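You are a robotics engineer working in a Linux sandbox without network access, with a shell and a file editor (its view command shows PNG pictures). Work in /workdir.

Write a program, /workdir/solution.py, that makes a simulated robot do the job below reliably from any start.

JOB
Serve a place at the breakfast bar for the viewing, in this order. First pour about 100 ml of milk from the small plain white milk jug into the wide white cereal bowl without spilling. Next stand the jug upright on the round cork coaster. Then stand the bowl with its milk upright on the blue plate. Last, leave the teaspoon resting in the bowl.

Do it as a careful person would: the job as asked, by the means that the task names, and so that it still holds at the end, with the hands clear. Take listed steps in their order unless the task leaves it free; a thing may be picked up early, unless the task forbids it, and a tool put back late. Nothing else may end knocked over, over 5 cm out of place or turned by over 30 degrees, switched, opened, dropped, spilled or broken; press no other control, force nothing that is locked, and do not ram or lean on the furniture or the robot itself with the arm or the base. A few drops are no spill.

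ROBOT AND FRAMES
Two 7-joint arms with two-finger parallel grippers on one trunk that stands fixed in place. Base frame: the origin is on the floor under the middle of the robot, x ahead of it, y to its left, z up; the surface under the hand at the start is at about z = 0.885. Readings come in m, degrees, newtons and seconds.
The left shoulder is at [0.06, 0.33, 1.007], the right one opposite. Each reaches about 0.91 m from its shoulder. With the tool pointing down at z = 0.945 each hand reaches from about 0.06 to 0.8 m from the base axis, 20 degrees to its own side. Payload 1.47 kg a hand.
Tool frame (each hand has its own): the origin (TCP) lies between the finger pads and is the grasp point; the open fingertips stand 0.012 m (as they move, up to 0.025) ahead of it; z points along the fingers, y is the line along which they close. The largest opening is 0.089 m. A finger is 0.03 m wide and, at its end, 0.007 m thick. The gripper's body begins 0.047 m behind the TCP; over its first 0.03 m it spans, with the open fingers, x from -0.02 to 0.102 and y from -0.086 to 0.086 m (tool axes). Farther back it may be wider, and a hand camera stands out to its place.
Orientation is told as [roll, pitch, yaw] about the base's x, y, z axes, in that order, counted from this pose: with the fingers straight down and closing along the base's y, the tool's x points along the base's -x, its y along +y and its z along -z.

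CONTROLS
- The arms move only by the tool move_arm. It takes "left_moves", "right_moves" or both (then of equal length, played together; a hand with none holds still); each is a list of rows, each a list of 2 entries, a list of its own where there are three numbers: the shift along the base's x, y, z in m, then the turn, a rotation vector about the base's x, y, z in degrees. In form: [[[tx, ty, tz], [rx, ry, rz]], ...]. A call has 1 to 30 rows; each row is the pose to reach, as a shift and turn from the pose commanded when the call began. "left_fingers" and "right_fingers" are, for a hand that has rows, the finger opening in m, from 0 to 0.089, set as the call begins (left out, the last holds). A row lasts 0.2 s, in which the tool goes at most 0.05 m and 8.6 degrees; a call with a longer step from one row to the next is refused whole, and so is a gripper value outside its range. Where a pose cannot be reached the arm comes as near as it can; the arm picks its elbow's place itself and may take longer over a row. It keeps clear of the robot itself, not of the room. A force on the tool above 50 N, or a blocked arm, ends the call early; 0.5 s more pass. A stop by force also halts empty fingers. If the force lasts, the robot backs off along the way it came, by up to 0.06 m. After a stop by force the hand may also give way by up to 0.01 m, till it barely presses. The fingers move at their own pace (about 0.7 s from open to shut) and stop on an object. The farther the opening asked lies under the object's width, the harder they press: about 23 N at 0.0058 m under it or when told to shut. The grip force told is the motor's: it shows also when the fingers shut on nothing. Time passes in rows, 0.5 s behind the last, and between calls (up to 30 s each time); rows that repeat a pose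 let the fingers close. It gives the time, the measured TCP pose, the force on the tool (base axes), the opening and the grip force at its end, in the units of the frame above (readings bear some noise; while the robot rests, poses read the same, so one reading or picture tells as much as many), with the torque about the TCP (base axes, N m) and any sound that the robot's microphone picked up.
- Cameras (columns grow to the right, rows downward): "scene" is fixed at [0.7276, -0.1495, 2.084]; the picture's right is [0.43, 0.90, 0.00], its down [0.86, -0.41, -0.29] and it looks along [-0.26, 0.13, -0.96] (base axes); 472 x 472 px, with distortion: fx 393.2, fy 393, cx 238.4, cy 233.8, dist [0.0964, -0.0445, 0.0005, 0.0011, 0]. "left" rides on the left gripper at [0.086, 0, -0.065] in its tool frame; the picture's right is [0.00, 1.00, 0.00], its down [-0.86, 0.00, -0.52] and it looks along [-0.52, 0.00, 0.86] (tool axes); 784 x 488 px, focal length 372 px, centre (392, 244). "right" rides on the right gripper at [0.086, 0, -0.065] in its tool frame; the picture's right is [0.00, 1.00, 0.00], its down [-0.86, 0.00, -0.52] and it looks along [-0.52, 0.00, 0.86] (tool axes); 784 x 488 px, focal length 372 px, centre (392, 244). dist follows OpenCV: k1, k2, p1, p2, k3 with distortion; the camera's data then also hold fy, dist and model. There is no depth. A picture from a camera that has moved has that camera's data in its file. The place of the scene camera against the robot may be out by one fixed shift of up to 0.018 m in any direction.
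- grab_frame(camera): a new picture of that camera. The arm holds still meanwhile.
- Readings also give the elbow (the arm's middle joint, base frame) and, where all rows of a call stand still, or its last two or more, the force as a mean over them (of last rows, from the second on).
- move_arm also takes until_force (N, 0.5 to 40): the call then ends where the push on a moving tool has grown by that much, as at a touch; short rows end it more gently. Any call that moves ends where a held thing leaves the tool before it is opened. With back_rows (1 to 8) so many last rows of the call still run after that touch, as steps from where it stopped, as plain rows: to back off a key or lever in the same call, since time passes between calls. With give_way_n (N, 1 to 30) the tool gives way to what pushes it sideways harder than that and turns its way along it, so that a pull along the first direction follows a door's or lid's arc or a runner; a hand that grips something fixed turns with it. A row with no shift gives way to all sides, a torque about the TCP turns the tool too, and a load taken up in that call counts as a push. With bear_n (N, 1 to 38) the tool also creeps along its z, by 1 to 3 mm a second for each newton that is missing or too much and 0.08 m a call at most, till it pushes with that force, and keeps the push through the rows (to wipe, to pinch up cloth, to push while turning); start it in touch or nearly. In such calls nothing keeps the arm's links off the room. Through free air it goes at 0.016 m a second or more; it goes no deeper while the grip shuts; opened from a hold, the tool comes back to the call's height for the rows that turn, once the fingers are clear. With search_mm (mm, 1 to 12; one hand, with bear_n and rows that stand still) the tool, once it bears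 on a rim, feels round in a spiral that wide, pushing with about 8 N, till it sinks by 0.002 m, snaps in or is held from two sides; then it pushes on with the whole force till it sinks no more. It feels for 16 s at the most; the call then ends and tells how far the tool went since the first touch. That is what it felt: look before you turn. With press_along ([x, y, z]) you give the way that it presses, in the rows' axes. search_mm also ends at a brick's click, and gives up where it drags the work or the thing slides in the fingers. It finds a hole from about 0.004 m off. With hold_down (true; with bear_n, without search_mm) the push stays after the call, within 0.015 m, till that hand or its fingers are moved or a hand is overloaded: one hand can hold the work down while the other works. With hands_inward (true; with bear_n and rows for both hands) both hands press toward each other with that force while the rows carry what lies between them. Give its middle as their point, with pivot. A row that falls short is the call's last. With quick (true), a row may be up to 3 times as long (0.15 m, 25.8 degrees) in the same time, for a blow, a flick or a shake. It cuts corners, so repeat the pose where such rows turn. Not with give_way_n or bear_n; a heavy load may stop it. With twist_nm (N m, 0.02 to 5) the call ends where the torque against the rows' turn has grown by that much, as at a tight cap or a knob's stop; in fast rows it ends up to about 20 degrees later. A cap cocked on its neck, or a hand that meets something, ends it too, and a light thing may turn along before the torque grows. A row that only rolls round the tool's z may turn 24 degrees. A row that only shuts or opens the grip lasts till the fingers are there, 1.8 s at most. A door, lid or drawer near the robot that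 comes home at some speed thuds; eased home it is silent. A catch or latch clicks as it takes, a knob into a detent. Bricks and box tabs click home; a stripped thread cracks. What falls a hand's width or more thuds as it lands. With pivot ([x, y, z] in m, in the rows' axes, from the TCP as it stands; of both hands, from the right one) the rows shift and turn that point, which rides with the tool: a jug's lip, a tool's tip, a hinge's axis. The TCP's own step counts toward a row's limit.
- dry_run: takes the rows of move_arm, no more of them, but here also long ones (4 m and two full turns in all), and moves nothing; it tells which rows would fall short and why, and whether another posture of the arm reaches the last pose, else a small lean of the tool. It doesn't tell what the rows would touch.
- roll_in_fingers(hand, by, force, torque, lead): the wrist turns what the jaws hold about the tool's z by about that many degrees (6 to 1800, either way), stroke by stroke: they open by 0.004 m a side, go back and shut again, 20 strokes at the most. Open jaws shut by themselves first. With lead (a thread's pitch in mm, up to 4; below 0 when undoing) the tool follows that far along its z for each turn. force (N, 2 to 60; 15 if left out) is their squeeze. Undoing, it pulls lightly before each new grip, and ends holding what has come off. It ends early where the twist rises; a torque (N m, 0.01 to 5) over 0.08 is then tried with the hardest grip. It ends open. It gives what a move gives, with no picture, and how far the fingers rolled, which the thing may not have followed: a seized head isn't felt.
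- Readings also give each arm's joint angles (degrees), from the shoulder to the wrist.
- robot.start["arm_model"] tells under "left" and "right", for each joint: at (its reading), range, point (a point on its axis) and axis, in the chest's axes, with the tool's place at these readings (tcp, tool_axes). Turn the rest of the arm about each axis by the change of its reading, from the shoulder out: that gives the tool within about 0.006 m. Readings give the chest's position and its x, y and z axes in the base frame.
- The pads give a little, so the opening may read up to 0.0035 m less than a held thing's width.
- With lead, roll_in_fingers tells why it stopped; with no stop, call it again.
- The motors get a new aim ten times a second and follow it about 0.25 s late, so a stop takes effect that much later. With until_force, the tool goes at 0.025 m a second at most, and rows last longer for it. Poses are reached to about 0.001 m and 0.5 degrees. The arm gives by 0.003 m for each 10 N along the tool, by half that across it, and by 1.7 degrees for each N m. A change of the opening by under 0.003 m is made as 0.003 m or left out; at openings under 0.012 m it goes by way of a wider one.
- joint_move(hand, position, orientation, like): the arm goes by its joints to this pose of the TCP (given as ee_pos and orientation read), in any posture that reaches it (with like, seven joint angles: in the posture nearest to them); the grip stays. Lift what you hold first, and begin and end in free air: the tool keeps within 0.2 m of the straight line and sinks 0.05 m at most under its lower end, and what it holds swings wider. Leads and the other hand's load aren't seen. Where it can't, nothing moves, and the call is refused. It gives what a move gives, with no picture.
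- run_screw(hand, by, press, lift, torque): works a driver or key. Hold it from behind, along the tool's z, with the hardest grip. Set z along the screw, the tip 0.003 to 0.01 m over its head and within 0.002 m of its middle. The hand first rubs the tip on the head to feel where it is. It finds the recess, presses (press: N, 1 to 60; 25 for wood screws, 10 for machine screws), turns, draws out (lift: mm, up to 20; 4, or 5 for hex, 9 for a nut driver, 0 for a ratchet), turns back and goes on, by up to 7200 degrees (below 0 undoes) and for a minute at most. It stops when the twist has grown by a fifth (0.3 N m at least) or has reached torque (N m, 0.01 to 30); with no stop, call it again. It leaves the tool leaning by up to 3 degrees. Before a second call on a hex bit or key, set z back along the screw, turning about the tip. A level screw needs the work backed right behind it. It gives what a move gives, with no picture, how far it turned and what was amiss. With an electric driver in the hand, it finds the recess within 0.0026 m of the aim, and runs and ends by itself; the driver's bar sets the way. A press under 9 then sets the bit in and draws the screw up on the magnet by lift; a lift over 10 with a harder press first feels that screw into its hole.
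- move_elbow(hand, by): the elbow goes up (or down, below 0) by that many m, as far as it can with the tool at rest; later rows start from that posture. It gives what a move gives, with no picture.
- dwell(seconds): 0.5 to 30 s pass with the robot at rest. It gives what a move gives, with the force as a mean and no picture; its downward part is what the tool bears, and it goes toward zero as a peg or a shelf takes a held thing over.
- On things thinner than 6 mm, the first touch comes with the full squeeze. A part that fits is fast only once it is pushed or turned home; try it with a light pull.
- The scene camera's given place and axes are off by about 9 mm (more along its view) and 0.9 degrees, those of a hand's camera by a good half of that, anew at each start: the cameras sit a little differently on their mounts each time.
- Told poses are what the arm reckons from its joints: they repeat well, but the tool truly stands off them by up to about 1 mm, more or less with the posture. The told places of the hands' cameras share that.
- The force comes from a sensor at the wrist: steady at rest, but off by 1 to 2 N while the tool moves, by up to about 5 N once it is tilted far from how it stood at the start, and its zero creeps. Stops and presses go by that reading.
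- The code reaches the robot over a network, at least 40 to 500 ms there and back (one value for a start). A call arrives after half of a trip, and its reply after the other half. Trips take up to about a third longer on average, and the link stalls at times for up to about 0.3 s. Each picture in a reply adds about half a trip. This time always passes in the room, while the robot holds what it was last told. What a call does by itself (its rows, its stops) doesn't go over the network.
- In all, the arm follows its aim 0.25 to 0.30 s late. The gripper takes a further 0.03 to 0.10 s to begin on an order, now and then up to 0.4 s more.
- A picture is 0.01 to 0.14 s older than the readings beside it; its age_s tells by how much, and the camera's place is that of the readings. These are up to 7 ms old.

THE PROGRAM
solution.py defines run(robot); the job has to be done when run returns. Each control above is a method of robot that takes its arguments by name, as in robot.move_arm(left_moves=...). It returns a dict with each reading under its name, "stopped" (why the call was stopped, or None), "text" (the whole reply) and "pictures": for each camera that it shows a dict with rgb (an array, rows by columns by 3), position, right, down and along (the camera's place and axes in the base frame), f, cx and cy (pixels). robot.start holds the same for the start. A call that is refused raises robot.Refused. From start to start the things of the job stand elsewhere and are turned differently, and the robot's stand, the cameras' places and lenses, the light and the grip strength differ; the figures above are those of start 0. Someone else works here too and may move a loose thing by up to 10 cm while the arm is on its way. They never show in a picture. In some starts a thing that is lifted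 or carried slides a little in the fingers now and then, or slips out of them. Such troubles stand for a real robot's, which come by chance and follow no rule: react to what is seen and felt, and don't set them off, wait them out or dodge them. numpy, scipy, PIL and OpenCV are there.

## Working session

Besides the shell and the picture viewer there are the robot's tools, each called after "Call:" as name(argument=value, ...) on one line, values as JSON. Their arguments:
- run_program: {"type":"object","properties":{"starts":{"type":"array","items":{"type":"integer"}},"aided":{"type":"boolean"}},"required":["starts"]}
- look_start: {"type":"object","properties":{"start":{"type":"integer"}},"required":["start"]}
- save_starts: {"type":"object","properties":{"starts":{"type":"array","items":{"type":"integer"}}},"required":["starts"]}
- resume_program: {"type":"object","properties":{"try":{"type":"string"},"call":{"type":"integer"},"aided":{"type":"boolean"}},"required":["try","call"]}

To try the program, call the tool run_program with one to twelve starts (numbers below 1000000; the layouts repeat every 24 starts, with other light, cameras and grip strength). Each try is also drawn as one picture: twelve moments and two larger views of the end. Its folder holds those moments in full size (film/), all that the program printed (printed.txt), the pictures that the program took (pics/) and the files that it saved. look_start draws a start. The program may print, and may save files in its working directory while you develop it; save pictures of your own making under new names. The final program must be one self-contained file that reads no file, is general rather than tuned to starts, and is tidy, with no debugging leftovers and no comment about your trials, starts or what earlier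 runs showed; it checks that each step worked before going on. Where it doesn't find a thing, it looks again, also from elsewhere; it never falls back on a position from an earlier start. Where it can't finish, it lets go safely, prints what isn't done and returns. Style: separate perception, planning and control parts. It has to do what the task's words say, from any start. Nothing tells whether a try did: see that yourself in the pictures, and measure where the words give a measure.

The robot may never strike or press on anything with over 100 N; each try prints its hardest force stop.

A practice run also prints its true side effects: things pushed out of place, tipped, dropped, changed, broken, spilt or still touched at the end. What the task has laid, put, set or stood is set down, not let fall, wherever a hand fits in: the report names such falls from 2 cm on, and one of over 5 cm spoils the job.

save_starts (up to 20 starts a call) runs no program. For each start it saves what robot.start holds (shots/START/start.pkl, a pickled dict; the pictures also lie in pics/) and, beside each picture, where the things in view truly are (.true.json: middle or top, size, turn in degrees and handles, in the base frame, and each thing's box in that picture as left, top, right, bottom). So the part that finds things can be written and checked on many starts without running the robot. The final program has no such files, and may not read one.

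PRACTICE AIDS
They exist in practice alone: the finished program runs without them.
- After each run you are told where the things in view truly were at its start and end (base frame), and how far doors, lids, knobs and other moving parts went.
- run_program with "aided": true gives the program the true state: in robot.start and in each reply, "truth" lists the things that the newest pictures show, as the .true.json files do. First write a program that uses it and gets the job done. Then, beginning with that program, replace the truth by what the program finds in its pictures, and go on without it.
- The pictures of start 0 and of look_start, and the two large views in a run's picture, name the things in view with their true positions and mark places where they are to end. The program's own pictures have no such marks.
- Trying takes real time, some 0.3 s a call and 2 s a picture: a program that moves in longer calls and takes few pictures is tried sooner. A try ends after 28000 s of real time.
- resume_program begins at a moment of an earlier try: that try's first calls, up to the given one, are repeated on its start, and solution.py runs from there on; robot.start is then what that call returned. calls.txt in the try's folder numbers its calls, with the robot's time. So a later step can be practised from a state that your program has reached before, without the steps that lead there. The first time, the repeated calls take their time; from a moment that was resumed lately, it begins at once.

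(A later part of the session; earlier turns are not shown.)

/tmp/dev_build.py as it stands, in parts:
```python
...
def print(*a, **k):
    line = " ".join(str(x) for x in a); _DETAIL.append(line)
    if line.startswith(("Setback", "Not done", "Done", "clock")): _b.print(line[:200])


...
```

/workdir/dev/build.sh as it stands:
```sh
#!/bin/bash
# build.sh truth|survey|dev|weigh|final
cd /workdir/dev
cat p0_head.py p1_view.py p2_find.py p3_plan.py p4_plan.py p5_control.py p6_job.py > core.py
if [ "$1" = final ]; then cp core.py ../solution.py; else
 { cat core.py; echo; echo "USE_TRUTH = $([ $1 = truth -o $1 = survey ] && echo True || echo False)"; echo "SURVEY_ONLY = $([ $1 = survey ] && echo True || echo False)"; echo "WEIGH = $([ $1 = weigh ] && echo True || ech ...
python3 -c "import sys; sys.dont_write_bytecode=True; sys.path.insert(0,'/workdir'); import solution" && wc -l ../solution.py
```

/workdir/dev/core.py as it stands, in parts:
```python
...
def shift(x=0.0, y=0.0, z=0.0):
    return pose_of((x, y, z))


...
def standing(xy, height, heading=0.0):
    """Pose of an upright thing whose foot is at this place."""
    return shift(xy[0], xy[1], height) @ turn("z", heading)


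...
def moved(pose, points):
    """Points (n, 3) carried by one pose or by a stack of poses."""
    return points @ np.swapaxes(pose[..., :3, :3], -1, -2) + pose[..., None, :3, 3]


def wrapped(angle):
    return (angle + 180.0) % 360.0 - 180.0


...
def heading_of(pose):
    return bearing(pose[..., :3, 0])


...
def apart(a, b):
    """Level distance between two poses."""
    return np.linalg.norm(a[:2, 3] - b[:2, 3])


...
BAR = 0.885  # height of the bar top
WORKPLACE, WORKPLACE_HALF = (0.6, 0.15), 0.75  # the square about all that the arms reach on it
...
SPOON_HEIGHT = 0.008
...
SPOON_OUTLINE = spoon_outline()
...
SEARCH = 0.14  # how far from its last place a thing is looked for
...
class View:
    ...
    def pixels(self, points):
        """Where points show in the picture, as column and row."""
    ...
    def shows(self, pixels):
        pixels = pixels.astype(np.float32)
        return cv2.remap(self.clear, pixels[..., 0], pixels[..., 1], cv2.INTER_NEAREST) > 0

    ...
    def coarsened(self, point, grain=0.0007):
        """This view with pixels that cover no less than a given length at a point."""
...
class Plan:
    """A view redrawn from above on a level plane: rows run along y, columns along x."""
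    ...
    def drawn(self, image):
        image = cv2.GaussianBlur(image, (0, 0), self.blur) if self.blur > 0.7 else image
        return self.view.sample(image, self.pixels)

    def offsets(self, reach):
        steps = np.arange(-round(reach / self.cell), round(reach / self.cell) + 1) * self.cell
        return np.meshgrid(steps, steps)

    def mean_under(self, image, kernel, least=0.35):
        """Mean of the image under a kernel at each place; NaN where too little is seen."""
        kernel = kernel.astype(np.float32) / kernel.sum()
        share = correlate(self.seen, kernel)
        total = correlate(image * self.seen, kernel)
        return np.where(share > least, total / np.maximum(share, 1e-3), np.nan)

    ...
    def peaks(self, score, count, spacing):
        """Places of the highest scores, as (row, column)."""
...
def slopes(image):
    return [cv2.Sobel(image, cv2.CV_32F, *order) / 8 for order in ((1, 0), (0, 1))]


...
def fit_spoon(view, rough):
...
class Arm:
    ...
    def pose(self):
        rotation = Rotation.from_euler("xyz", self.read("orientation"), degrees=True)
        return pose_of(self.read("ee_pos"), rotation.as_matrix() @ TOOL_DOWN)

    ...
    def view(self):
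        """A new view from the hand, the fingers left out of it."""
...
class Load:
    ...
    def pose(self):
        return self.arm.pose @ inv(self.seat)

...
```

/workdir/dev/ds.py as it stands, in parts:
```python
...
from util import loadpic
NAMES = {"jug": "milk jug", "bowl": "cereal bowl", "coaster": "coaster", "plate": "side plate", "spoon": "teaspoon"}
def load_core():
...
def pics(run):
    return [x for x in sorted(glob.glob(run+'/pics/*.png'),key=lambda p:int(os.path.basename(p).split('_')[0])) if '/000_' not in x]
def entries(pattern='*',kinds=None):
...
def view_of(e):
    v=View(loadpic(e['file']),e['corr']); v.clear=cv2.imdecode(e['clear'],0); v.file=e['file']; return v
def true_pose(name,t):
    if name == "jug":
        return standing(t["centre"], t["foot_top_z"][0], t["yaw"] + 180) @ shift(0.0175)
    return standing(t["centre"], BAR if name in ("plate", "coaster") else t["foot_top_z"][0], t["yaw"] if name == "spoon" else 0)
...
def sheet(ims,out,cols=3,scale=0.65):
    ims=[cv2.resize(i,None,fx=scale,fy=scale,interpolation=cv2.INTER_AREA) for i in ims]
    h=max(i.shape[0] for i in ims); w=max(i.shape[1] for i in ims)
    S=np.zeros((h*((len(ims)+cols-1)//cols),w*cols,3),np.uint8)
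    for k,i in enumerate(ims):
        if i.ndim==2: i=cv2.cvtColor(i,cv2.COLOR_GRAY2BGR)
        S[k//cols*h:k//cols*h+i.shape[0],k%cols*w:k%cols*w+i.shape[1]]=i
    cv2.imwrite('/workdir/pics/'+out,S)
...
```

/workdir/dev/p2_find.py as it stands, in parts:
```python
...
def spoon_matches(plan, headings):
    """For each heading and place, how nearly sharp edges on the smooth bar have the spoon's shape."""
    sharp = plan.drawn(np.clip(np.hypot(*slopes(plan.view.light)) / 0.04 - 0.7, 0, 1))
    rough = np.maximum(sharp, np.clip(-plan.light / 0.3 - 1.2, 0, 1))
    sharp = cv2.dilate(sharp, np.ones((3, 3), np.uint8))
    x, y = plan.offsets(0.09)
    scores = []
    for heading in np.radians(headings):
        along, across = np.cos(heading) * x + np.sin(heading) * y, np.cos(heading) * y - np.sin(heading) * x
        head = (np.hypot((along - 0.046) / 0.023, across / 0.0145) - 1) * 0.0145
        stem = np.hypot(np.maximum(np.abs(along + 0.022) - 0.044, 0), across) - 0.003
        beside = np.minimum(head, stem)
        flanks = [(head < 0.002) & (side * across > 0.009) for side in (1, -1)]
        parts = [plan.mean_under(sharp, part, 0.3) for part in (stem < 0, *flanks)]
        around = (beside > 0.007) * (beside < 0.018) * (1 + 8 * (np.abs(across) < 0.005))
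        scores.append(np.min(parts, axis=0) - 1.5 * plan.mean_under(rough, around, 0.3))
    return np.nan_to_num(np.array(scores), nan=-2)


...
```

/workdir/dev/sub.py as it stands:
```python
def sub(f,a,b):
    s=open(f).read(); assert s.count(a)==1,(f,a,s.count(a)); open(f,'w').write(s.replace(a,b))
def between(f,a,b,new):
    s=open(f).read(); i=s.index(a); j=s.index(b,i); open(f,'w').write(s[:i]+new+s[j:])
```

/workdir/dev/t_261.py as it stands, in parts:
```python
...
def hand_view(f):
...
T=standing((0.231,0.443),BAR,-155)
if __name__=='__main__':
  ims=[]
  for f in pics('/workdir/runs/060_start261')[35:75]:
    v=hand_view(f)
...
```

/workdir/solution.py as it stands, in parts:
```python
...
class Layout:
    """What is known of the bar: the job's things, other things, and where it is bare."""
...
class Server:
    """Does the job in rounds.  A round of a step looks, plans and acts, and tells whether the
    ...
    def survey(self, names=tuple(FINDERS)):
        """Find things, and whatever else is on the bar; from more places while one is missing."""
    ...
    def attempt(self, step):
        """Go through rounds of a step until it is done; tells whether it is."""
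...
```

View /workdir/pics/r.png

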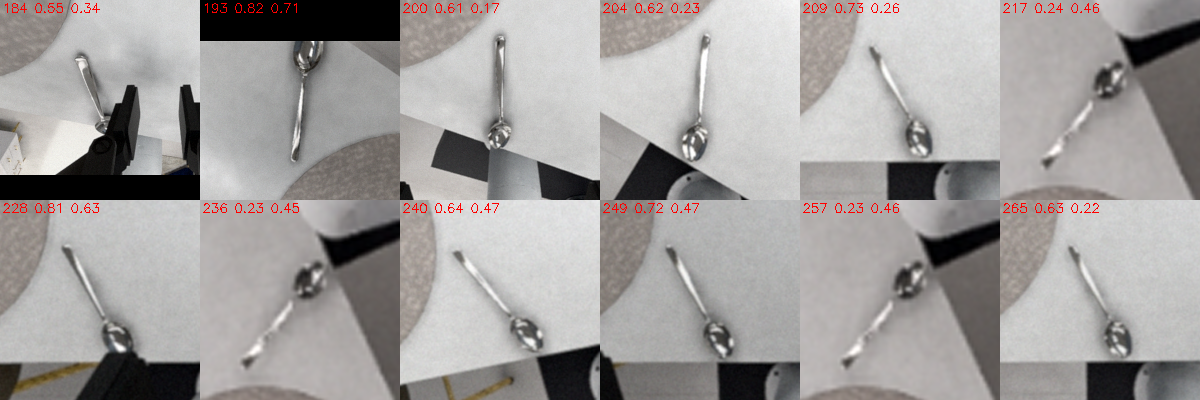

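```bash
cd /workdir/dev; export OMP_NUM_THREADS=1 OPENBLAS_NUM_THREADS=1; cat > t_var.py <<'E'
from ds import *
from multiprocessing import Pool
import t_261
def variants(plan, headings):
    sharp = plan.drawn(np.clip(np.hypot(*slopes(plan.view.light)) / 0.04 - 0.7, 0, 1))
    rough = np.maximum(sharp, np.clip(-plan.light / 0.3 - 1.2, 0, 1))
    sharp = cv2.dilate(sharp, np.ones((3, 3), np.uint8))
    x, y = plan.offsets(0.09); scores = []
    for heading in np.radians(headings):
        along, across = np.cos(heading) * x + np.sin(heading) * y, np.cos(heading) * y - np.sin(heading) * x
        head = (np.hypot((along - 0.046) / 0.023, across / 0.0145) - 1) * 0.0145
        stem = np.hypot(np.maximum(np.abs(along + 0.022) - 0.044, 0), across) - 0.003
        beside = np.minimum(head, stem)
        flanks = [(head < 0.002) & (side * across > 0.009) for side in (1, -1)]
        m = np.min([plan.mean_under(sharp, part, 0.3) for part in (stem < 0, *flanks)],axis=0)
        ring_ = (beside > 0.007) * (beside < 0.018); ax=np.abs(across) < 0.005
        p0=plan.mean_under(rough, ring_*(1+8*ax), 0.3)
        p1=plan.mean_under(rough, ring_*(1+8*ax*(along<0)), 0.3)
        p2=plan.mean_under(rough, ring_*(1+8*ax)*(along<0.046), 0.3)
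        scores.append([m-1.5*p0, m-1.5*p1, m-1.5*p2, m-2.5*p2, m-np.minimum(1.5*p0,0.1+3*p2), m-np.minimum(1.5*p0,0.05+4*p2)])
    return np.nan_to_num(np.array(scores), nan=-2).swapaxes(0,1)
def one(job):
    kind,e=job
    if kind=='e': view=view_of(e); t=e['truth'].get('teaspoon'); T=true_pose('spoon',t) if t else None; last,half=e['args']; name=e['name']+':'+str(e['n'])
    else: view=t_261.hand_view(e); T=t_261.T; name='261:'+os.path.basename(e)[:3]; last,half=(standing(WORKPLACE,BAR),WORKPLACE_HALF) if kind=='far' else (shift(.05,-.03)@T,SEARCH)
    plan = Plan(view.coarsened(last[:3, 3], 0.001), last[:2, 3], half + 0.09, BAR + SPOON_HEIGHT, 0.003)
    headings = np.arange(0, 360, 8); out=[]; cache={}
    for matches in variants(plan, headings):
        best = matches.max(axis=0); found=[]
        roughs = [standing(plan.xy[index], BAR, headings[matches[(..., *index)].argmax()]) for index in plan.peaks(best, 3, 0.05)]
        for rough in [standing(last[:2, 3], BAR, heading_of(last))] + roughs:
            k=rough.tobytes()
            if k not in cache: cache[k]=fit_spoon(view, rough)
            fit=cache[k]; near = np.linalg.norm(plan.xy - fit.pose[:2, 3], axis=2) < 0.008; alike = np.abs(wrapped(headings - heading_of(fit.pose))) < 8
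            s=fit.score * matches[alike][:, near].max(initial=0)
            ok=T is not None and apart(fit.pose,T)<0.03 and abs(wrapped(heading_of(fit.pose)-heading_of(T)))<15
            if fit.pose[0,3]>.135: found.append((ok,s))
        out.append((max([s for ok,s in found if ok],default=0),max([s for ok,s in found if not ok],default=0)))
    vis=T is not None and view.shows(view.pixels(moved(T,SPOON_OUTLINE.points))[None]).mean()>.9
    return name,half>.5,'scene' in view.file,vis,T is not None,np.array(out)
if __name__=='__main__':
    jobs=[]; seen=set()
    for pat in ('053_*','054_*','056_*'):
        for e in entries(pat,['spoon']):
            if (e['name'],e['n']) in seen: continue
            seen.add((e['name'],e['n'])); jobs.append(('e',e))
    P=pics('/workdir/runs/060_start261')
    jobs+=[('near',f) for f in P[36:39]]+[('far',f) for f in P[39:66]]
    print(len(jobs),flush=True); t=time.time()
    with Pool(2) as p: R=p.map(one,jobs,4)
    pickle.dump(R,open('/tmp/var.pkl','wb')); print(time.time()-t)
E
cat > t_var2.py <<'E'
import pickle,numpy as np
np.set_printoptions(precision=2,suppress=True,linewidth=170)
R=pickle.load(open('/tmp/var.pkl','rb'))
for label,sel in (('survey',lambda r:r[1] and not r[2]),('near',lambda r:not r[1]),('scene',lambda r:r[2])):
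    S=[r for r in R if sel(r)]; V=np.array([r[5][:,0] for r in S if r[3] and not r[0].startswith('261')]); F=np.array([r[5][:,1] for r in S])
    print(label,len(S),len(V))
    if len(V): print(' true p5',np.percentile(V,5,axis=0),'p25',np.percentile(V,25,axis=0))
    print(' false p50',np.percentile(F,50,axis=0),'p90',np.percentile(F,90,axis=0),'max',F.max(axis=0))
    for r in sorted(S,key=lambda r:-r[5][:,1].max())[:4]: print('   F',r[0],r[5][:,1],'T',r[5][0,0].round(2))
for r in R:
    if r[0].startswith('261') and r[3] or ':' in r[0] and 'start119' in r[0] and r[3]: print(r[0],r[5][:,0],r[5][:,1])
E
timeout 500 python3 t_var.py; python3 t_var2.py
```

```text
247
266.58856415748596
survey 152 35
 true p5 [0.44 0.44 0.44 0.44 0.44 0.44] p25 [0.59 0.6  0.63 0.62 0.61 0.61]
 false p50 [0.26 0.25 0.29 0.24 0.26 0.26] p90 [0.42 0.4  0.44 0.37 0.42 0.42] max [0.52 0.49 0.54 0.46 0.52 0.52]
   F 054_start176:1 [0.41 0.42 0.54 0.43 0.41 0.41] T 0.0
   F 054_start177:1 [0.47 0.47 0.52 0.43 0.47 0.47] T 0.79
   F 261:221 [0.52 0.49 0.52 0.44 0.52 0.52] T 0.0
   F 261:207 [0.48 0.47 0.5  0.43 0.48 0.48] T 0.0
near 89 82
 true p5 [0.5  0.53 0.53 0.52 0.5  0.52] p25 [0.59 0.59 0.6  0.6  0.59 0.59]
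 false p50 [0.18 0.2  0.25 0.19 0.18 0.18] p90 [0.35 0.34 0.4  0.34 0.36 0.36] max [0.43 0.43 0.49 0.43 0.43 0.43]
   F 056_start212:7 [0.36 0.34 0.49 0.43 0.36 0.36] T 0.0
   F 053_start166:40 [0.1  0.29 0.44 0.36 0.1  0.1 ] T 0.65
   F 056_start116:8 [0.15 0.13 0.44 0.37 0.36 0.36] T 0.55
   F 054_start183:34 [0.03 0.31 0.44 0.34 0.22 0.03] T 0.77
scene 6 3
 true p5 [0. 0. 0. 0. 0. 0.] p25 [0. 0. 0. 0. 0. 0.]
 false p50 [0.54 0.51 0.47 0.4  0.54 0.54] p90 [0.55 0.53 0.53 0.48 0.55 0.55] max [0.56 0.54 0.59 0.53 0.56 0.56]
   F 056_start212:5 [0.56 0.54 0.59 0.53 0.56 0.56] T 0.0
   F 261:257 [0.54 0.51 0.46 0.38 0.54 0.54] T 0.0
   F 261:236 [0.54 0.51 0.47 0.4  0.54 0.54] T 0.0
   F 261:217 [0.54 0.51 0.47 0.39 0.54 0.54] T 0.0
056_start119:1 [0.47 0.5  0.63 0.62 0.53 0.55] [0.28 0.26 0.31 0.25 0.28 0.28]
056_start119:5 [0. 0. 0. 0. 0. 0.] [0.45 0.45 0.48 0.43 0.45 0.45]
056_start119:6 [0.43 0.43 0.46 0.46 0.43 0.43] [0.34 0.33 0.31 0.27 0.34 0.34]
056_start119:8 [0.53 0.56 0.65 0.64 0.55 0.58] [0.27 0.25 0.28 0.25 0.27 0.27]
056_start119:36 [0.64 0.64 0.64 0.63 0.64 0.64] [0.3  0.3  0.36 0.34 0.3  0.3 ]
056_start119:37 [0.74 0.74 0.74 0.73 0.74 0.74] [0.12 0.1  0.14 0.14 0.12 0.12]
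056_start119:39 [0.5  0.54 0.57 0.57 0.5  0.53] [0.32 0.32 0.33 0.32 0.32 0.32]
056_start119:40 [0.62 0.65 0.66 0.66 0.62 0.62] [0.29 0.25 0.28 0.21 0.29 0.29]
056_start119:41 [0.75 0.75 0.75 0.74 0.75 0.75] [0.17 0.19 0.17 0.11 0.17 0.17]
261:200 [0.   0.31 0.45 0.44 0.38 0.4 ] [0.18 0.18 0.19 0.18 0.18 0.18]
261:204 [0.2  0.36 0.49 0.49 0.42 0.45] [0.18 0.18 0.22 0.17 0.18 0.18]
261:209 [0.   0.44 0.61 0.6  0.52 0.54] [0.33 0.23 0.24 0.21 0.21 0.21]
261:217 [0.   0.   0.38 0.35 0.   0.  ] [0.54 0.51 0.47 0.39 0.54 0.54]
261:236 [0.   0.   0.38 0.35 0.   0.  ] [0.54 0.51 0.47 0.4  0.54 0.54]
261:240 [0.   0.4  0.57 0.56 0.49 0.51] [0.35 0.24 0.25 0.21 0.35 0.35]
261:249 [0.   0.48 0.63 0.62 0.54 0.56] [0.14 0.22 0.37 0.27 0.14 0.14]
261:257 [0.   0.   0.38 0.35 0.   0.  ] [0.54 0.51 0.46 0.38 0.54 0.54]
261:265 [0.   0.41 0.51 0.5  0.43 0.45] [0.2  0.28 0.28 0.25 0.2  0.2 ]
```

```bash
cd /workdir/dev; export OMP_NUM_THREADS=1 OPENBLAS_NUM_THREADS=1; python3 - <<'E'
from sub import *
sub('p2_find.py','''        scores.append(np.min(parts, axis=0) - 1.5 * plan.mean_under(rough, around, 0.3))
''','''        all_round, behind = (plan.mean_under(rough, part, 0.3) for part in (around, around * (along < 0.046)))
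        scores.append(np.min(parts, axis=0) - np.minimum(1.5 * all_round, 2.5 * behind))
''')
sub('p2_find.py','''    """For each heading and place, how nearly sharp edges on the smooth bar have the spoon's shape."""
''','''    """For each heading and place, how nearly sharp edges on the smooth bar have the spoon's shape.

    Its head may lie right at the bar's edge, if what is behind the head is all the smoother.
    """
''')
E
python3 t_261.py | head -12; ./build.sh final; awk 'length>110 {print FILENAME": "FNR}' ../solution.py
```

```text
184_left.png grain 0.5 fit 0.55 all 0.16 | anywhere 0.27 [0.25 0.35]
193_left.png grain 0.6 fit 0.82 all 0.71 | anywhere 0.72 [0.23 0.44]
200_left.png grain 0.6 fit 0.61 all 0.47 | anywhere 0.38 [0.25 0.45]
204_left.png grain 0.9 fit 0.62 all 0.50 | anywhere 0.52 [0.23 0.44]
209_left.png grain 1.5 fit 0.73 all 0.59 | anywhere 0.60 [0.23 0.44]
217_scene.png grain 3.7 fit 0.24 all 0.46 | anywhere 0.54 [0.79 0.42]
228_left.png grain 1.5 fit 0.81 all 0.63 | anywhere 0.59 [0.23 0.44]
236_scene.png grain 3.7 fit 0.23 all 0.45 | anywhere 0.54 [0.79 0.42]
240_left.png grain 1.4 fit 0.64 all 0.54 | anywhere 0.56 [0.23 0.44]
249_left.png grain 1.5 fit 0.72 all 0.60 | anywhere 0.62 [0.23 0.44]
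257_scene.png grain 3.7 fit 0.23 all 0.46 | anywhere 0.54 [0.79 0.42]
265_left.png grain 1.5 fit 0.63 all 0.56 | anywhere 0.50 [0.23 0.45]
2074 ../solution.py
```

Call:
run_program(starts=[261,272,273,274,275,276,277,278,279,280,281,282])

```text
start 261: the program ran to its end; ended at 320 s after 170 calls; force stops 0; side effects: none; picture: runs/061_start261/film.png
truly, at the start (base frame, m): milk jug middle [0.836, -0.024, 0.935], turned 136.0 degrees; cereal bowl middle [0.289, -0.456, 0.919], turned 178.0 degrees; coaster middle [0.684, -0.325, 0.888], turned -85.0 degrees; side plate middle [0.35, -0.035, 0.903], turned -90.0 degrees; teaspoon middle [0.298, 0.404, 0.892], turned -151.0 degrees; teacup middle [0.595, 0.41, 0.92], turned 110.0 degrees; round place mat middle [0.35, 0.655, 0.887], turned -90.0 degrees; tap lever middle [0.64, 0.545, 0.966], turned to 0.0 degrees (shut 0.0, open 50.0); teacup middle [0.595, 0.2, 0.92], turned -110.0 degrees; teapot lid middle [0.71, 0.303, 0.992], turned -90.0 degrees; washing-up liquid pump middle [0.588, 0.73, 1.043], slid to -0.0 (shut 0.0, open 0.013); tea tray middle [0.66, 0.305, 0.893], turned -90.0 degrees; teapot middle [0.71, 0.305, 0.936], turned -90.0 degrees
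truly, at the end (base frame, m): milk jug middle [0.667, -0.321, 0.941], turned 157.0 degrees; cereal bowl middle [0.353, -0.035, 0.932], turned -97.0 degrees; coaster middle [0.684, -0.325, 0.888], turned -85.0 degrees; side plate middle [0.35, -0.035, 0.903], turned -90.0 degrees; teaspoon middle [0.349, -0.002, 0.946], turned -83.0 degrees
truly, parts that move: tap lever turns from 0 (shut) to 50 (open) degrees: 0 at the start, 0 to 0 on the way, 0 at the end; washing-up liquid pump slides from 0 (shut) to 13 (open) mm: -0 at the start, -0 to -0 on the way, -0 at the end
Done, with about 98 ml of milk in the bowl

start 272: the program ran to its end; ended at 328 s after 160 calls; force stops 0; side effects: none; picture: runs/061_start272/film.png
truly, at the start (base frame, m): milk jug middle [0.746, 0.066, 0.935], turned 141.0 degrees; cereal bowl middle [0.469, -0.216, 0.919], turned -123.0 degrees; coaster middle [0.745, -0.103, 0.888], turned -25.0 degrees; side plate middle [0.35, 0.065, 0.903], turned -90.0 degrees; teaspoon middle [0.225, 0.471, 0.892], turned 104.0 degrees; dinner plate middle [0.35, 0.065, 0.899], turned -90.0 degrees; round place mat middle [0.35, 0.065, 0.886], turned -90.0 degrees; teacup middle [0.595, 0.3, 0.92], turned -110.0 degrees
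truly, at the end (base frame, m): milk jug middle [0.74, -0.088, 0.941], turned 104.0 degrees; cereal bowl middle [0.352, 0.064, 0.932], turned -78.0 degrees; coaster middle [0.745, -0.103, 0.888], turned -25.0 degrees; side plate middle [0.35, 0.065, 0.903], turned -90.0 degrees; teaspoon middle [0.341, 0.092, 0.945], turned -74.0 degrees
Done, with about 92 ml of milk in the bowl

start 273: the program ran to its end; ended at 322 s after 176 calls; force stops 0; side effects: none; picture: runs/061_start273/film.png
truly, at the start (base frame, m): milk jug middle [0.742, 0.047, 0.935], turned -180.0 degrees; cereal bowl middle [0.364, -0.442, 0.919], turned -31.0 degrees; coaster middle [0.857, -0.149, 0.888], turned -82.0 degrees; side plate middle [0.35, -0.035, 0.903], turned -90.0 degrees; teaspoon middle [0.387, 0.292, 0.892], turned 158.0 degrees; tap lever middle [0.64, 0.545, 0.966], turned to 0.0 degrees (shut 0.0, open 50.0); teacup middle [0.595, 0.41, 0.92], turned 110.0 degrees; washing-up liquid pump middle [0.588, 0.73, 1.043], slid to -0.0 (shut 0.0, open 0.013); round place mat middle [0.35, 0.655, 0.887], turned -90.0 degrees; teapot lid middle [0.71, 0.303, 0.992], turned -90.0 degrees; washing-up liquid bottle middle [0.575, 0.73, 0.946], turned -90.0 degrees; tea tray middle [0.66, 0.305, 0.893], turned -90.0 degrees; teapot middle [0.71, 0.305, 0.936], turned -90.0 degrees; teacup middle [0.595, 0.2, 0.92], turned -110.0 degrees; tea bag middle [0.73, 0.445, 0.894]; plug middle [0.678, 0.71, 0.901], turned 90.0 degrees
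truly, at the end (base frame, m): milk jug middle [0.84, -0.149, 0.941], turned 140.0 degrees; cereal bowl middle [0.351, -0.035, 0.932], turned 29.0 degrees; coaster middle [0.857, -0.149, 0.888], turned -82.0 degrees; side plate middle [0.35, -0.035, 0.903], turned -90.0 degrees; teaspoon middle [0.356, 0.0, 0.947], turned -97.0 degrees
truly, parts that move: tap lever turns from 0 (shut) to 50 (open) degrees: 0 at the start, 0 to 0 on the way, 0 at the end; washing-up liquid pump slides from 0 (shut) to 13 (open) mm: -0 at the start, -0 to -0 on the way, -0 at the end
Done, with about 108 ml of milk in the bowl

start 274: the program ran to its end; ended at 262 s after 140 calls; force stops 0; side effects: none; picture: runs/061_start274/film.png
truly, at the start (base frame, m): milk jug middle [0.848, -0.151, 0.935], turned -66.0 degrees; cereal bowl middle [0.336, -0.338, 0.919], turned 130.0 degrees; coaster middle [0.791, 0.001, 0.888], turned -92.0 degrees; side plate middle [0.4, 0.065, 0.903], turned -90.0 degrees; teaspoon middle [0.427, 0.317, 0.892], turned -107.0 degrees; dinner plate middle [0.4, 0.065, 0.899], turned -90.0 degrees; round place mat middle [0.4, 0.065, 0.886], turned -90.0 degrees
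truly, at the end (base frame, m): milk jug middle [0.78, -0.013, 0.941], turned -96.0 degrees; cereal bowl middle [0.403, 0.064, 0.932], turned -155.0 degrees; coaster middle [0.791, 0.001, 0.888], turned -92.0 degrees; side plate middle [0.4, 0.065, 0.903], turned -90.0 degrees; teaspoon middle [0.407, 0.094, 0.945], turned -95.0 degrees
truly, parts that move: tap lever turns from 0 (shut) to 50 (open) degrees: 0 at the start, 0 to 0 on the way, 0 at the end
Done, with about 92 ml of milk in the bowl

start 275: the program ran to its end; ended at 424 s after 181 calls; force stops 0; side effects: none; picture: runs/061_start275/film.png
truly, at the start (base frame, m): milk jug middle [0.819, -0.226, 0.935], turned 11.0 degrees; cereal bowl middle [0.304, -0.471, 0.919], turned -113.0 degrees; coaster middle [0.657, -0.291, 0.888], turned -115.0 degrees; side plate middle [0.35, -0.135, 0.903], turned -90.0 degrees; teaspoon middle [0.307, 0.294, 0.892], turned 108.0 degrees; teacup middle [0.595, 0.1, 0.92], turned -110.0 degrees; dinner plate middle [0.35, -0.135, 0.899], turned -90.0 degrees; round place mat middle [0.35, -0.135, 0.886], turned -90.0 degrees; teapot lid middle [0.71, 0.203, 0.992], turned -90.0 degrees; tea bag middle [0.73, 0.068, 0.894]; teapot middle [0.71, 0.205, 0.936], turned -90.0 degrees; tea tray middle [0.66, 0.205, 0.893], turned -90.0 degrees
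truly, at the end (base frame, m): milk jug middle [0.643, -0.296, 0.941], turned -165.0 degrees; cereal bowl middle [0.351, -0.136, 0.932], turned -53.0 degrees; coaster middle [0.657, -0.291, 0.888], turned -115.0 degrees; side plate middle [0.35, -0.135, 0.903], turned -90.0 degrees; teaspoon middle [0.348, -0.107, 0.945], turned -85.0 degrees
truly, parts that move: tap lever turns from 0 (shut) to 50 (open) degrees: 0 at the start, 0 to 0 on the way, 0 at the end
Done, with about 96 ml of milk in the bowl

start 276: the program ran to its end; ended at 309 s after 161 calls; force stops 0; side effects: none; picture: runs/061_start276/film.png
truly, at the start (base frame, m): milk jug middle [0.708, -0.124, 0.935], turned -116.0 degrees; cereal bowl middle [0.374, -0.151, 0.919], turned 52.0 degrees; coaster middle [0.782, -0.435, 0.888], turned -139.0 degrees; side plate middle [0.576, 0.081, 0.903], turned -135.0 degrees; teaspoon middle [0.731, 0.365, 0.892], turned -27.0 degrees; dinner plate middle [0.576, 0.081, 0.899], turned -135.0 degrees; round place mat middle [0.576, 0.081, 0.886], turned -135.0 degrees
truly, at the end (base frame, m): milk jug middle [0.764, -0.437, 0.941], turned -158.0 degrees; cereal bowl middle [0.576, 0.082, 0.932], turned 83.0 degrees; coaster middle [0.782, -0.435, 0.888], turned -139.0 degrees; side plate middle [0.576, 0.081, 0.903], turned -135.0 degrees; teaspoon middle [0.593, 0.113, 0.947], turned -119.0 degrees
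Done, with about 100 ml of milk in the bowl

start 277: the program ran to its end; ended at 300 s after 164 calls; force stops 0; side effects: none; picture: runs/061_start277/film.png
truly, at the start (base frame, m): milk jug middle [0.759, 0.05, 0.935], turned 161.0 degrees; cereal bowl middle [0.505, -0.202, 0.919], turned -145.0 degrees; coaster middle [0.848, -0.086, 0.888], turned -89.0 degrees; side plate middle [0.4, 0.115, 0.903], turned -90.0 degrees; teaspoon middle [0.332, 0.421, 0.892], turned -176.0 degrees; dinner plate middle [0.4, 0.115, 0.899], turned -90.0 degrees; round place mat middle [0.4, 0.115, 0.886], turned -90.0 degrees
truly, at the end (base frame, m): milk jug middle [0.833, -0.078, 0.941], turned 146.0 degrees; cereal bowl middle [0.401, 0.117, 0.932], turned -99.0 degrees; coaster middle [0.848, -0.086, 0.888], turned -89.0 degrees; side plate middle [0.4, 0.115, 0.903], turned -90.0 degrees; teaspoon middle [0.393, 0.151, 0.947], turned -77.0 degrees
Done, with about 104 ml of milk in the bowl

start 278: the program ran to its end; ended at 372 s after 203 calls; force stops 0; side effects: none; picture: runs/061_start278/film.png
truly, at the start (base frame, m): milk jug middle [0.828, 0.071, 0.935], turned -179.0 degrees; cereal bowl middle [0.647, -0.409, 0.919], turned -103.0 degrees; coaster middle [0.764, -0.068, 0.888], turned -19.0 degrees; side plate middle [0.45, 0.015, 0.903], turned -90.0 degrees; teaspoon middle [0.362, 0.427, 0.892], turned 133.0 degrees; round place mat middle [0.45, 0.705, 0.887], turned -90.0 degrees; tap lever middle [0.74, 0.595, 0.966], turned to 0.0 degrees (shut 0.0, open 50.0); teacup middle [0.695, 0.46, 0.92], turned 110.0 degrees
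truly, at the end (base frame, m): milk jug middle [0.747, -0.066, 0.941], turned 164.0 degrees; cereal bowl middle [0.449, 0.014, 0.932], turned -42.0 degrees; coaster middle [0.764, -0.068, 0.888], turned -19.0 degrees; side plate middle [0.45, 0.015, 0.903], turned -90.0 degrees; teaspoon middle [0.434, 0.039, 0.945], turned -78.0 degrees
truly, parts that move: tap lever turns from 0 (shut) to 50 (open) degrees: 0 at the start, 0 to 0 on the way, 0 at the end
Done, with about 96 ml of milk in the bowl

start 279: the program ran to its end; ended at 334 s after 162 calls; force stops 0; side effects: none; picture: runs/061_start279/film.png
truly, at the start (base frame, m): milk jug middle [0.604, 0.252, 0.935], turned 17.0 degrees; cereal bowl middle [0.383, -0.05, 0.919], turned 173.0 degrees; coaster middle [0.831, -0.007, 0.888], turned -39.0 degrees; side plate middle [0.35, 0.365, 0.903], turned -90.0 degrees; teaspoon middle [0.413, 0.776, 0.892], turned -9.0 degrees; dinner plate middle [0.35, 0.365, 0.899], turned -90.0 degrees; round place mat middle [0.35, 0.365, 0.886], turned -90.0 degrees
truly, at the end (base frame, m): milk jug middle [0.832, 0.006, 0.941], turned 70.0 degrees; cereal bowl middle [0.349, 0.364, 0.932], turned -111.0 degrees; coaster middle [0.831, -0.007, 0.888], turned -39.0 degrees; side plate middle [0.35, 0.365, 0.903], turned -90.0 degrees; teaspoon middle [0.354, 0.398, 0.946], turned -99.0 degrees
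Done, with about 102 ml of milk in the bowl

start 280: the program ran to its end; ended at 396 s after 169 calls; force stops 0; side effects: none; picture: runs/061_start280/film.png
truly, at the start (base frame, m): milk jug middle [0.806, 0.098, 0.935], turned -7.0 degrees; cereal bowl middle [0.385, -0.229, 0.919], turned 64.0 degrees; coaster middle [0.797, -0.139, 0.888], turned -139.0 degrees; side plate middle [0.45, 0.115, 0.903], turned -90.0 degrees; teaspoon middle [0.441, 0.41, 0.892], turned 27.0 degrees; round place mat middle [0.45, 0.805, 0.887], turned -90.0 degrees; tap lever middle [0.74, 0.694, 0.966], turned to 0.0 degrees (shut 0.0, open 50.0); washing-up liquid pump middle [0.688, 0.88, 1.043], slid to -0.0 (shut 0.0, open 0.013); teacup middle [0.695, 0.56, 0.92], turned 110.0 degrees; washing-up liquid bottle middle [0.675, 0.88, 0.946], turned -90.0 degrees; teapot lid middle [0.81, 0.453, 0.992], turned -90.0 degrees
truly, at the end (base frame, m): milk jug middle [0.802, -0.158, 0.941], turned -73.0 degrees; cereal bowl middle [0.448, 0.113, 0.932], turned 79.0 degrees; coaster middle [0.797, -0.139, 0.888], turned -139.0 degrees; side plate middle [0.45, 0.115, 0.903], turned -90.0 degrees; teaspoon middle [0.446, 0.146, 0.946], turned -88.0 degrees
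truly, parts that move: tap lever turns from 0 (shut) to 50 (open) degrees: 0 at the start, 0 to 0 on the way, 0 at the end; washing-up liquid pump slides from 0 (shut) to 13 (open) mm: -0 at the start, -0 to -0 on the way, -0 at the end
Done, with about 98 ml of milk in the bowl

start 281: the program ran to its end; ended at 349 s after 180 calls; force stops 0; side effects: none; picture: runs/061_start281/film.png
truly, at the start (base frame, m): milk jug middle [0.764, 0.198, 0.935], turned 153.0 degrees; cereal bowl middle [0.289, -0.095, 0.919], turned -101.0 degrees; coaster middle [0.853, -0.045, 0.888], turned -56.0 degrees; side plate middle [0.35, 0.165, 0.903], turned -90.0 degrees; teaspoon middle [0.302, 0.398, 0.892], turned 179.0 degrees; dinner plate middle [0.35, 0.165, 0.899], turned -90.0 degrees; round place mat middle [0.35, 0.165, 0.886], turned -90.0 degrees; teacup middle [0.595, 0.4, 0.92], turned -110.0 degrees
truly, at the end (base frame, m): milk jug middle [0.839, -0.039, 0.941], turned 160.0 degrees; cereal bowl middle [0.35, 0.163, 0.932], turned -86.0 degrees; coaster middle [0.853, -0.045, 0.888], turned -56.0 degrees; side plate middle [0.35, 0.165, 0.903], turned -90.0 degrees; teaspoon middle [0.344, 0.196, 0.946], turned -79.0 degrees
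Done, with about 94 ml of milk in the bowl

start 282: the program ran to its end; ended at 362 s after 181 calls; force stops 0; side effects: none; picture: runs/061_start282/film.png
truly, at the start (base frame, m): milk jug middle [0.851, -0.003, 0.935], turned 175.0 degrees; cereal bowl middle [0.543, -0.333, 0.919], turned -123.0 degrees; coaster middle [0.719, -0.135, 0.888], turned -81.0 degrees; side plate middle [0.45, 0.065, 0.903], turned -90.0 degrees; teaspoon middle [0.333, 0.464, 0.892], turned 70.0 degrees; round place mat middle [0.45, 0.755, 0.887], turned -90.0 degrees; teacup middle [0.695, 0.51, 0.92], turned 110.0 degrees; tap lever middle [0.74, 0.645, 0.966], turned to 0.0 degrees (shut 0.0, open 50.0); washing-up liquid pump middle [0.688, 0.83, 1.043], slid to -0.0 (shut 0.0, open 0.013); teacup middle [0.695, 0.3, 0.92], turned -110.0 degrees
truly, at the end (base frame, m): milk jug middle [0.704, -0.123, 0.941], turned 126.0 degrees; cereal bowl middle [0.45, 0.066, 0.932], turned -77.0 degrees; coaster middle [0.719, -0.135, 0.888], turned -82.0 degrees; side plate middle [0.45, 0.065, 0.903], turned -90.0 degrees; teaspoon middle [0.441, 0.095, 0.945], turned -74.0 degrees
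truly, parts that move: tap lever turns from 0 (shut) to 50 (open) degrees: 0 at the start, 0 to 0 on the way, 0 at the end; washing-up liquid pump slides from 0 (shut) to 13 (open) mm: -0 at the start, -0 to -0 on the way, -0 at the end
Done, with about 102 ml of milk in the bowl
```

```bash
cd /workdir/dev; export OMP_NUM_THREADS=1; mkdir -p old11; cp p?_*.py w_dev.py old11/; cp ../solution.py old11/solution_final.py; cat > t_end.py <<'E'
from ds import *
ims=[]
for run in sorted(glob.glob('/workdir/runs/'+sys.argv[1])):
    f=pics(run)[-1]; im=cv2.imread(f)[:440,172:612].copy(); cv2.putText(im,run[-3:],(5,40),0,1.3,(0,0,255),3); ims.append(im)
if len(sys.argv)>2:
  for f in pics('/workdir/runs/061_start261')[-13:-1:2]:
    im=cv2.imread(f)[:440,172:612].copy(); cv2.putText(im,'261:'+os.path.basename(f)[:3],(5,40),0,1.3,(255,0,0),3); ims.append(im)
sheet(ims,'r.png',6,0.42)
E
python3 t_end.py '061_*' 1
```

```text
(no output)
```

View /workdir/pics/r.png

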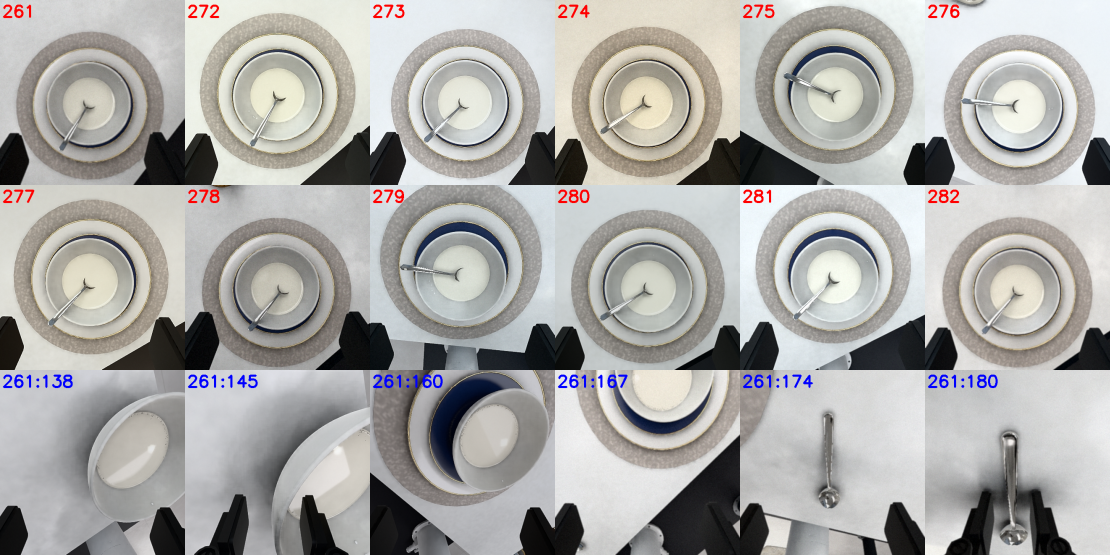

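```bash
cd /workdir/dev; grep grab_frame ../runs/060_start261/calls.txt | sed -n '36,42p'; ls ../runs/060_start261/pics/*.png | grep -v /000_ | sed -n '36,42p' | xargs -n1 basename | tr '\n' ' '; cp old11/solution_final.py ../solution.py; cat >> ../solution.py <<'E'


def run(robot):
    server = Server(robot)
    poses = {"jug": standing((0.682, -0.326), BAR + 0.006, -25), "bowl": standing((0.353, -0.035), BAR + 0.013),
             "coaster": standing((0.684, -0.325), BAR), "plate": standing((0.35, -0.035), BAR),
             "spoon": standing((0.298, 0.404), BAR, -151)}
    server.layout = Layout(poses, np.zeros((0, 4)), np.zeros((0, 2)))
    server.survey(["spoon"])
    print("spoon", server.layout.poses["spoon"][:2, 3], heading_of(server.layout.poses["spoon"]))
    print([server.attempt(step) for step in (server.note_backdrops, server.leave_spoon, server.withdraw)])
E
```

```text
154 289.1 s grab_frame
162 305.1 s grab_frame
168 317.0 s grab_frame
172 321.6 s grab_frame
174 325.8 s grab_frame
176 328.9 s grab_frame
179 334.8 s grab_frame
184_left.png 193_left.png 200_left.png 204_left.png 207_left.png 209_left.png 212_right.png 
```

Call:
resume_program(try="060_start261", call=173)

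```text
start 261: the program ran to its end; ended at 418 s after 47 calls; force stops 0; side effects: none; picture: runs/062_start261/film.png
truly, at the start (base frame, m): milk jug middle [0.836, -0.024, 0.935], turned 136.0 degrees; cereal bowl middle [0.289, -0.456, 0.919], turned 178.0 degrees; coaster middle [0.684, -0.325, 0.888], turned -85.0 degrees; side plate middle [0.35, -0.035, 0.903], turned -90.0 degrees; teaspoon middle [0.298, 0.404, 0.892], turned -151.0 degrees; teacup middle [0.595, 0.41, 0.92], turned 110.0 degrees; round place mat middle [0.35, 0.655, 0.887], turned -90.0 degrees; tap lever middle [0.64, 0.545, 0.966], turned to 0.0 degrees (shut 0.0, open 50.0); teacup middle [0.595, 0.2, 0.92], turned -110.0 degrees; teapot lid middle [0.71, 0.303, 0.992], turned -90.0 degrees; washing-up liquid pump middle [0.588, 0.73, 1.043], slid to -0.0 (shut 0.0, open 0.013); tea tray middle [0.66, 0.305, 0.893], turned -90.0 degrees; teapot middle [0.71, 0.305, 0.936], turned -90.0 degrees
truly, at the end (base frame, m): milk jug middle [0.666, -0.319, 0.941], turned 155.0 degrees; cereal bowl middle [0.353, -0.035, 0.932], turned -92.0 degrees; coaster middle [0.684, -0.325, 0.888], turned -85.0 degrees; side plate middle [0.35, -0.035, 0.903], turned -90.0 degrees; teaspoon middle [0.343, -0.001, 0.947], turned -78.0 degrees
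truly, parts that move: tap lever turns from 0 (shut) to 50 (open) degrees: 0 at the start, 0 to 0 on the way, 0 at the end; washing-up liquid pump slides from 0 (shut) to 13 (open) mm: -0 at the start, -0 to -0 on the way, -0 at the end
spoon [0.23092144 0.44027943] -151.07661852332498
[True, True, True]
```

```bash
cd /workdir/dev; ./build.sh final; cmp ../solution.py old11/solution_final.py && cmp ../solution.py ../runs/061_start282/solution.py && echo "final file restored"; tail -20 ../solution.py
```

```text
2074 ../solution.py
final file restored
        return False


def run(robot):
    """Do the steps in their order, take the hands clear and tell what is done."""
    server = Server(robot)
    steps = [("find the things on the bar", server.survey),
             ("pour the milk into the bowl", server.pour),
             ("stand the jug on the coaster", server.stand_jug),
             ("stand the bowl on the plate", server.stand_bowl),
             ("look over the plates", server.note_backdrops),
             ("leave the spoon in the bowl", server.leave_spoon)]
    while steps and server.attempt(steps[0][1]):
        steps.pop(0)
    if not server.attempt(server.withdraw):
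        print("Not done: take the hands clear")
    for text, _ in steps:
        print(f"Not done: {text}")
    if not steps:
        print(f"Done, with about {server.poured:.0f} ml of milk in the bowl")
```

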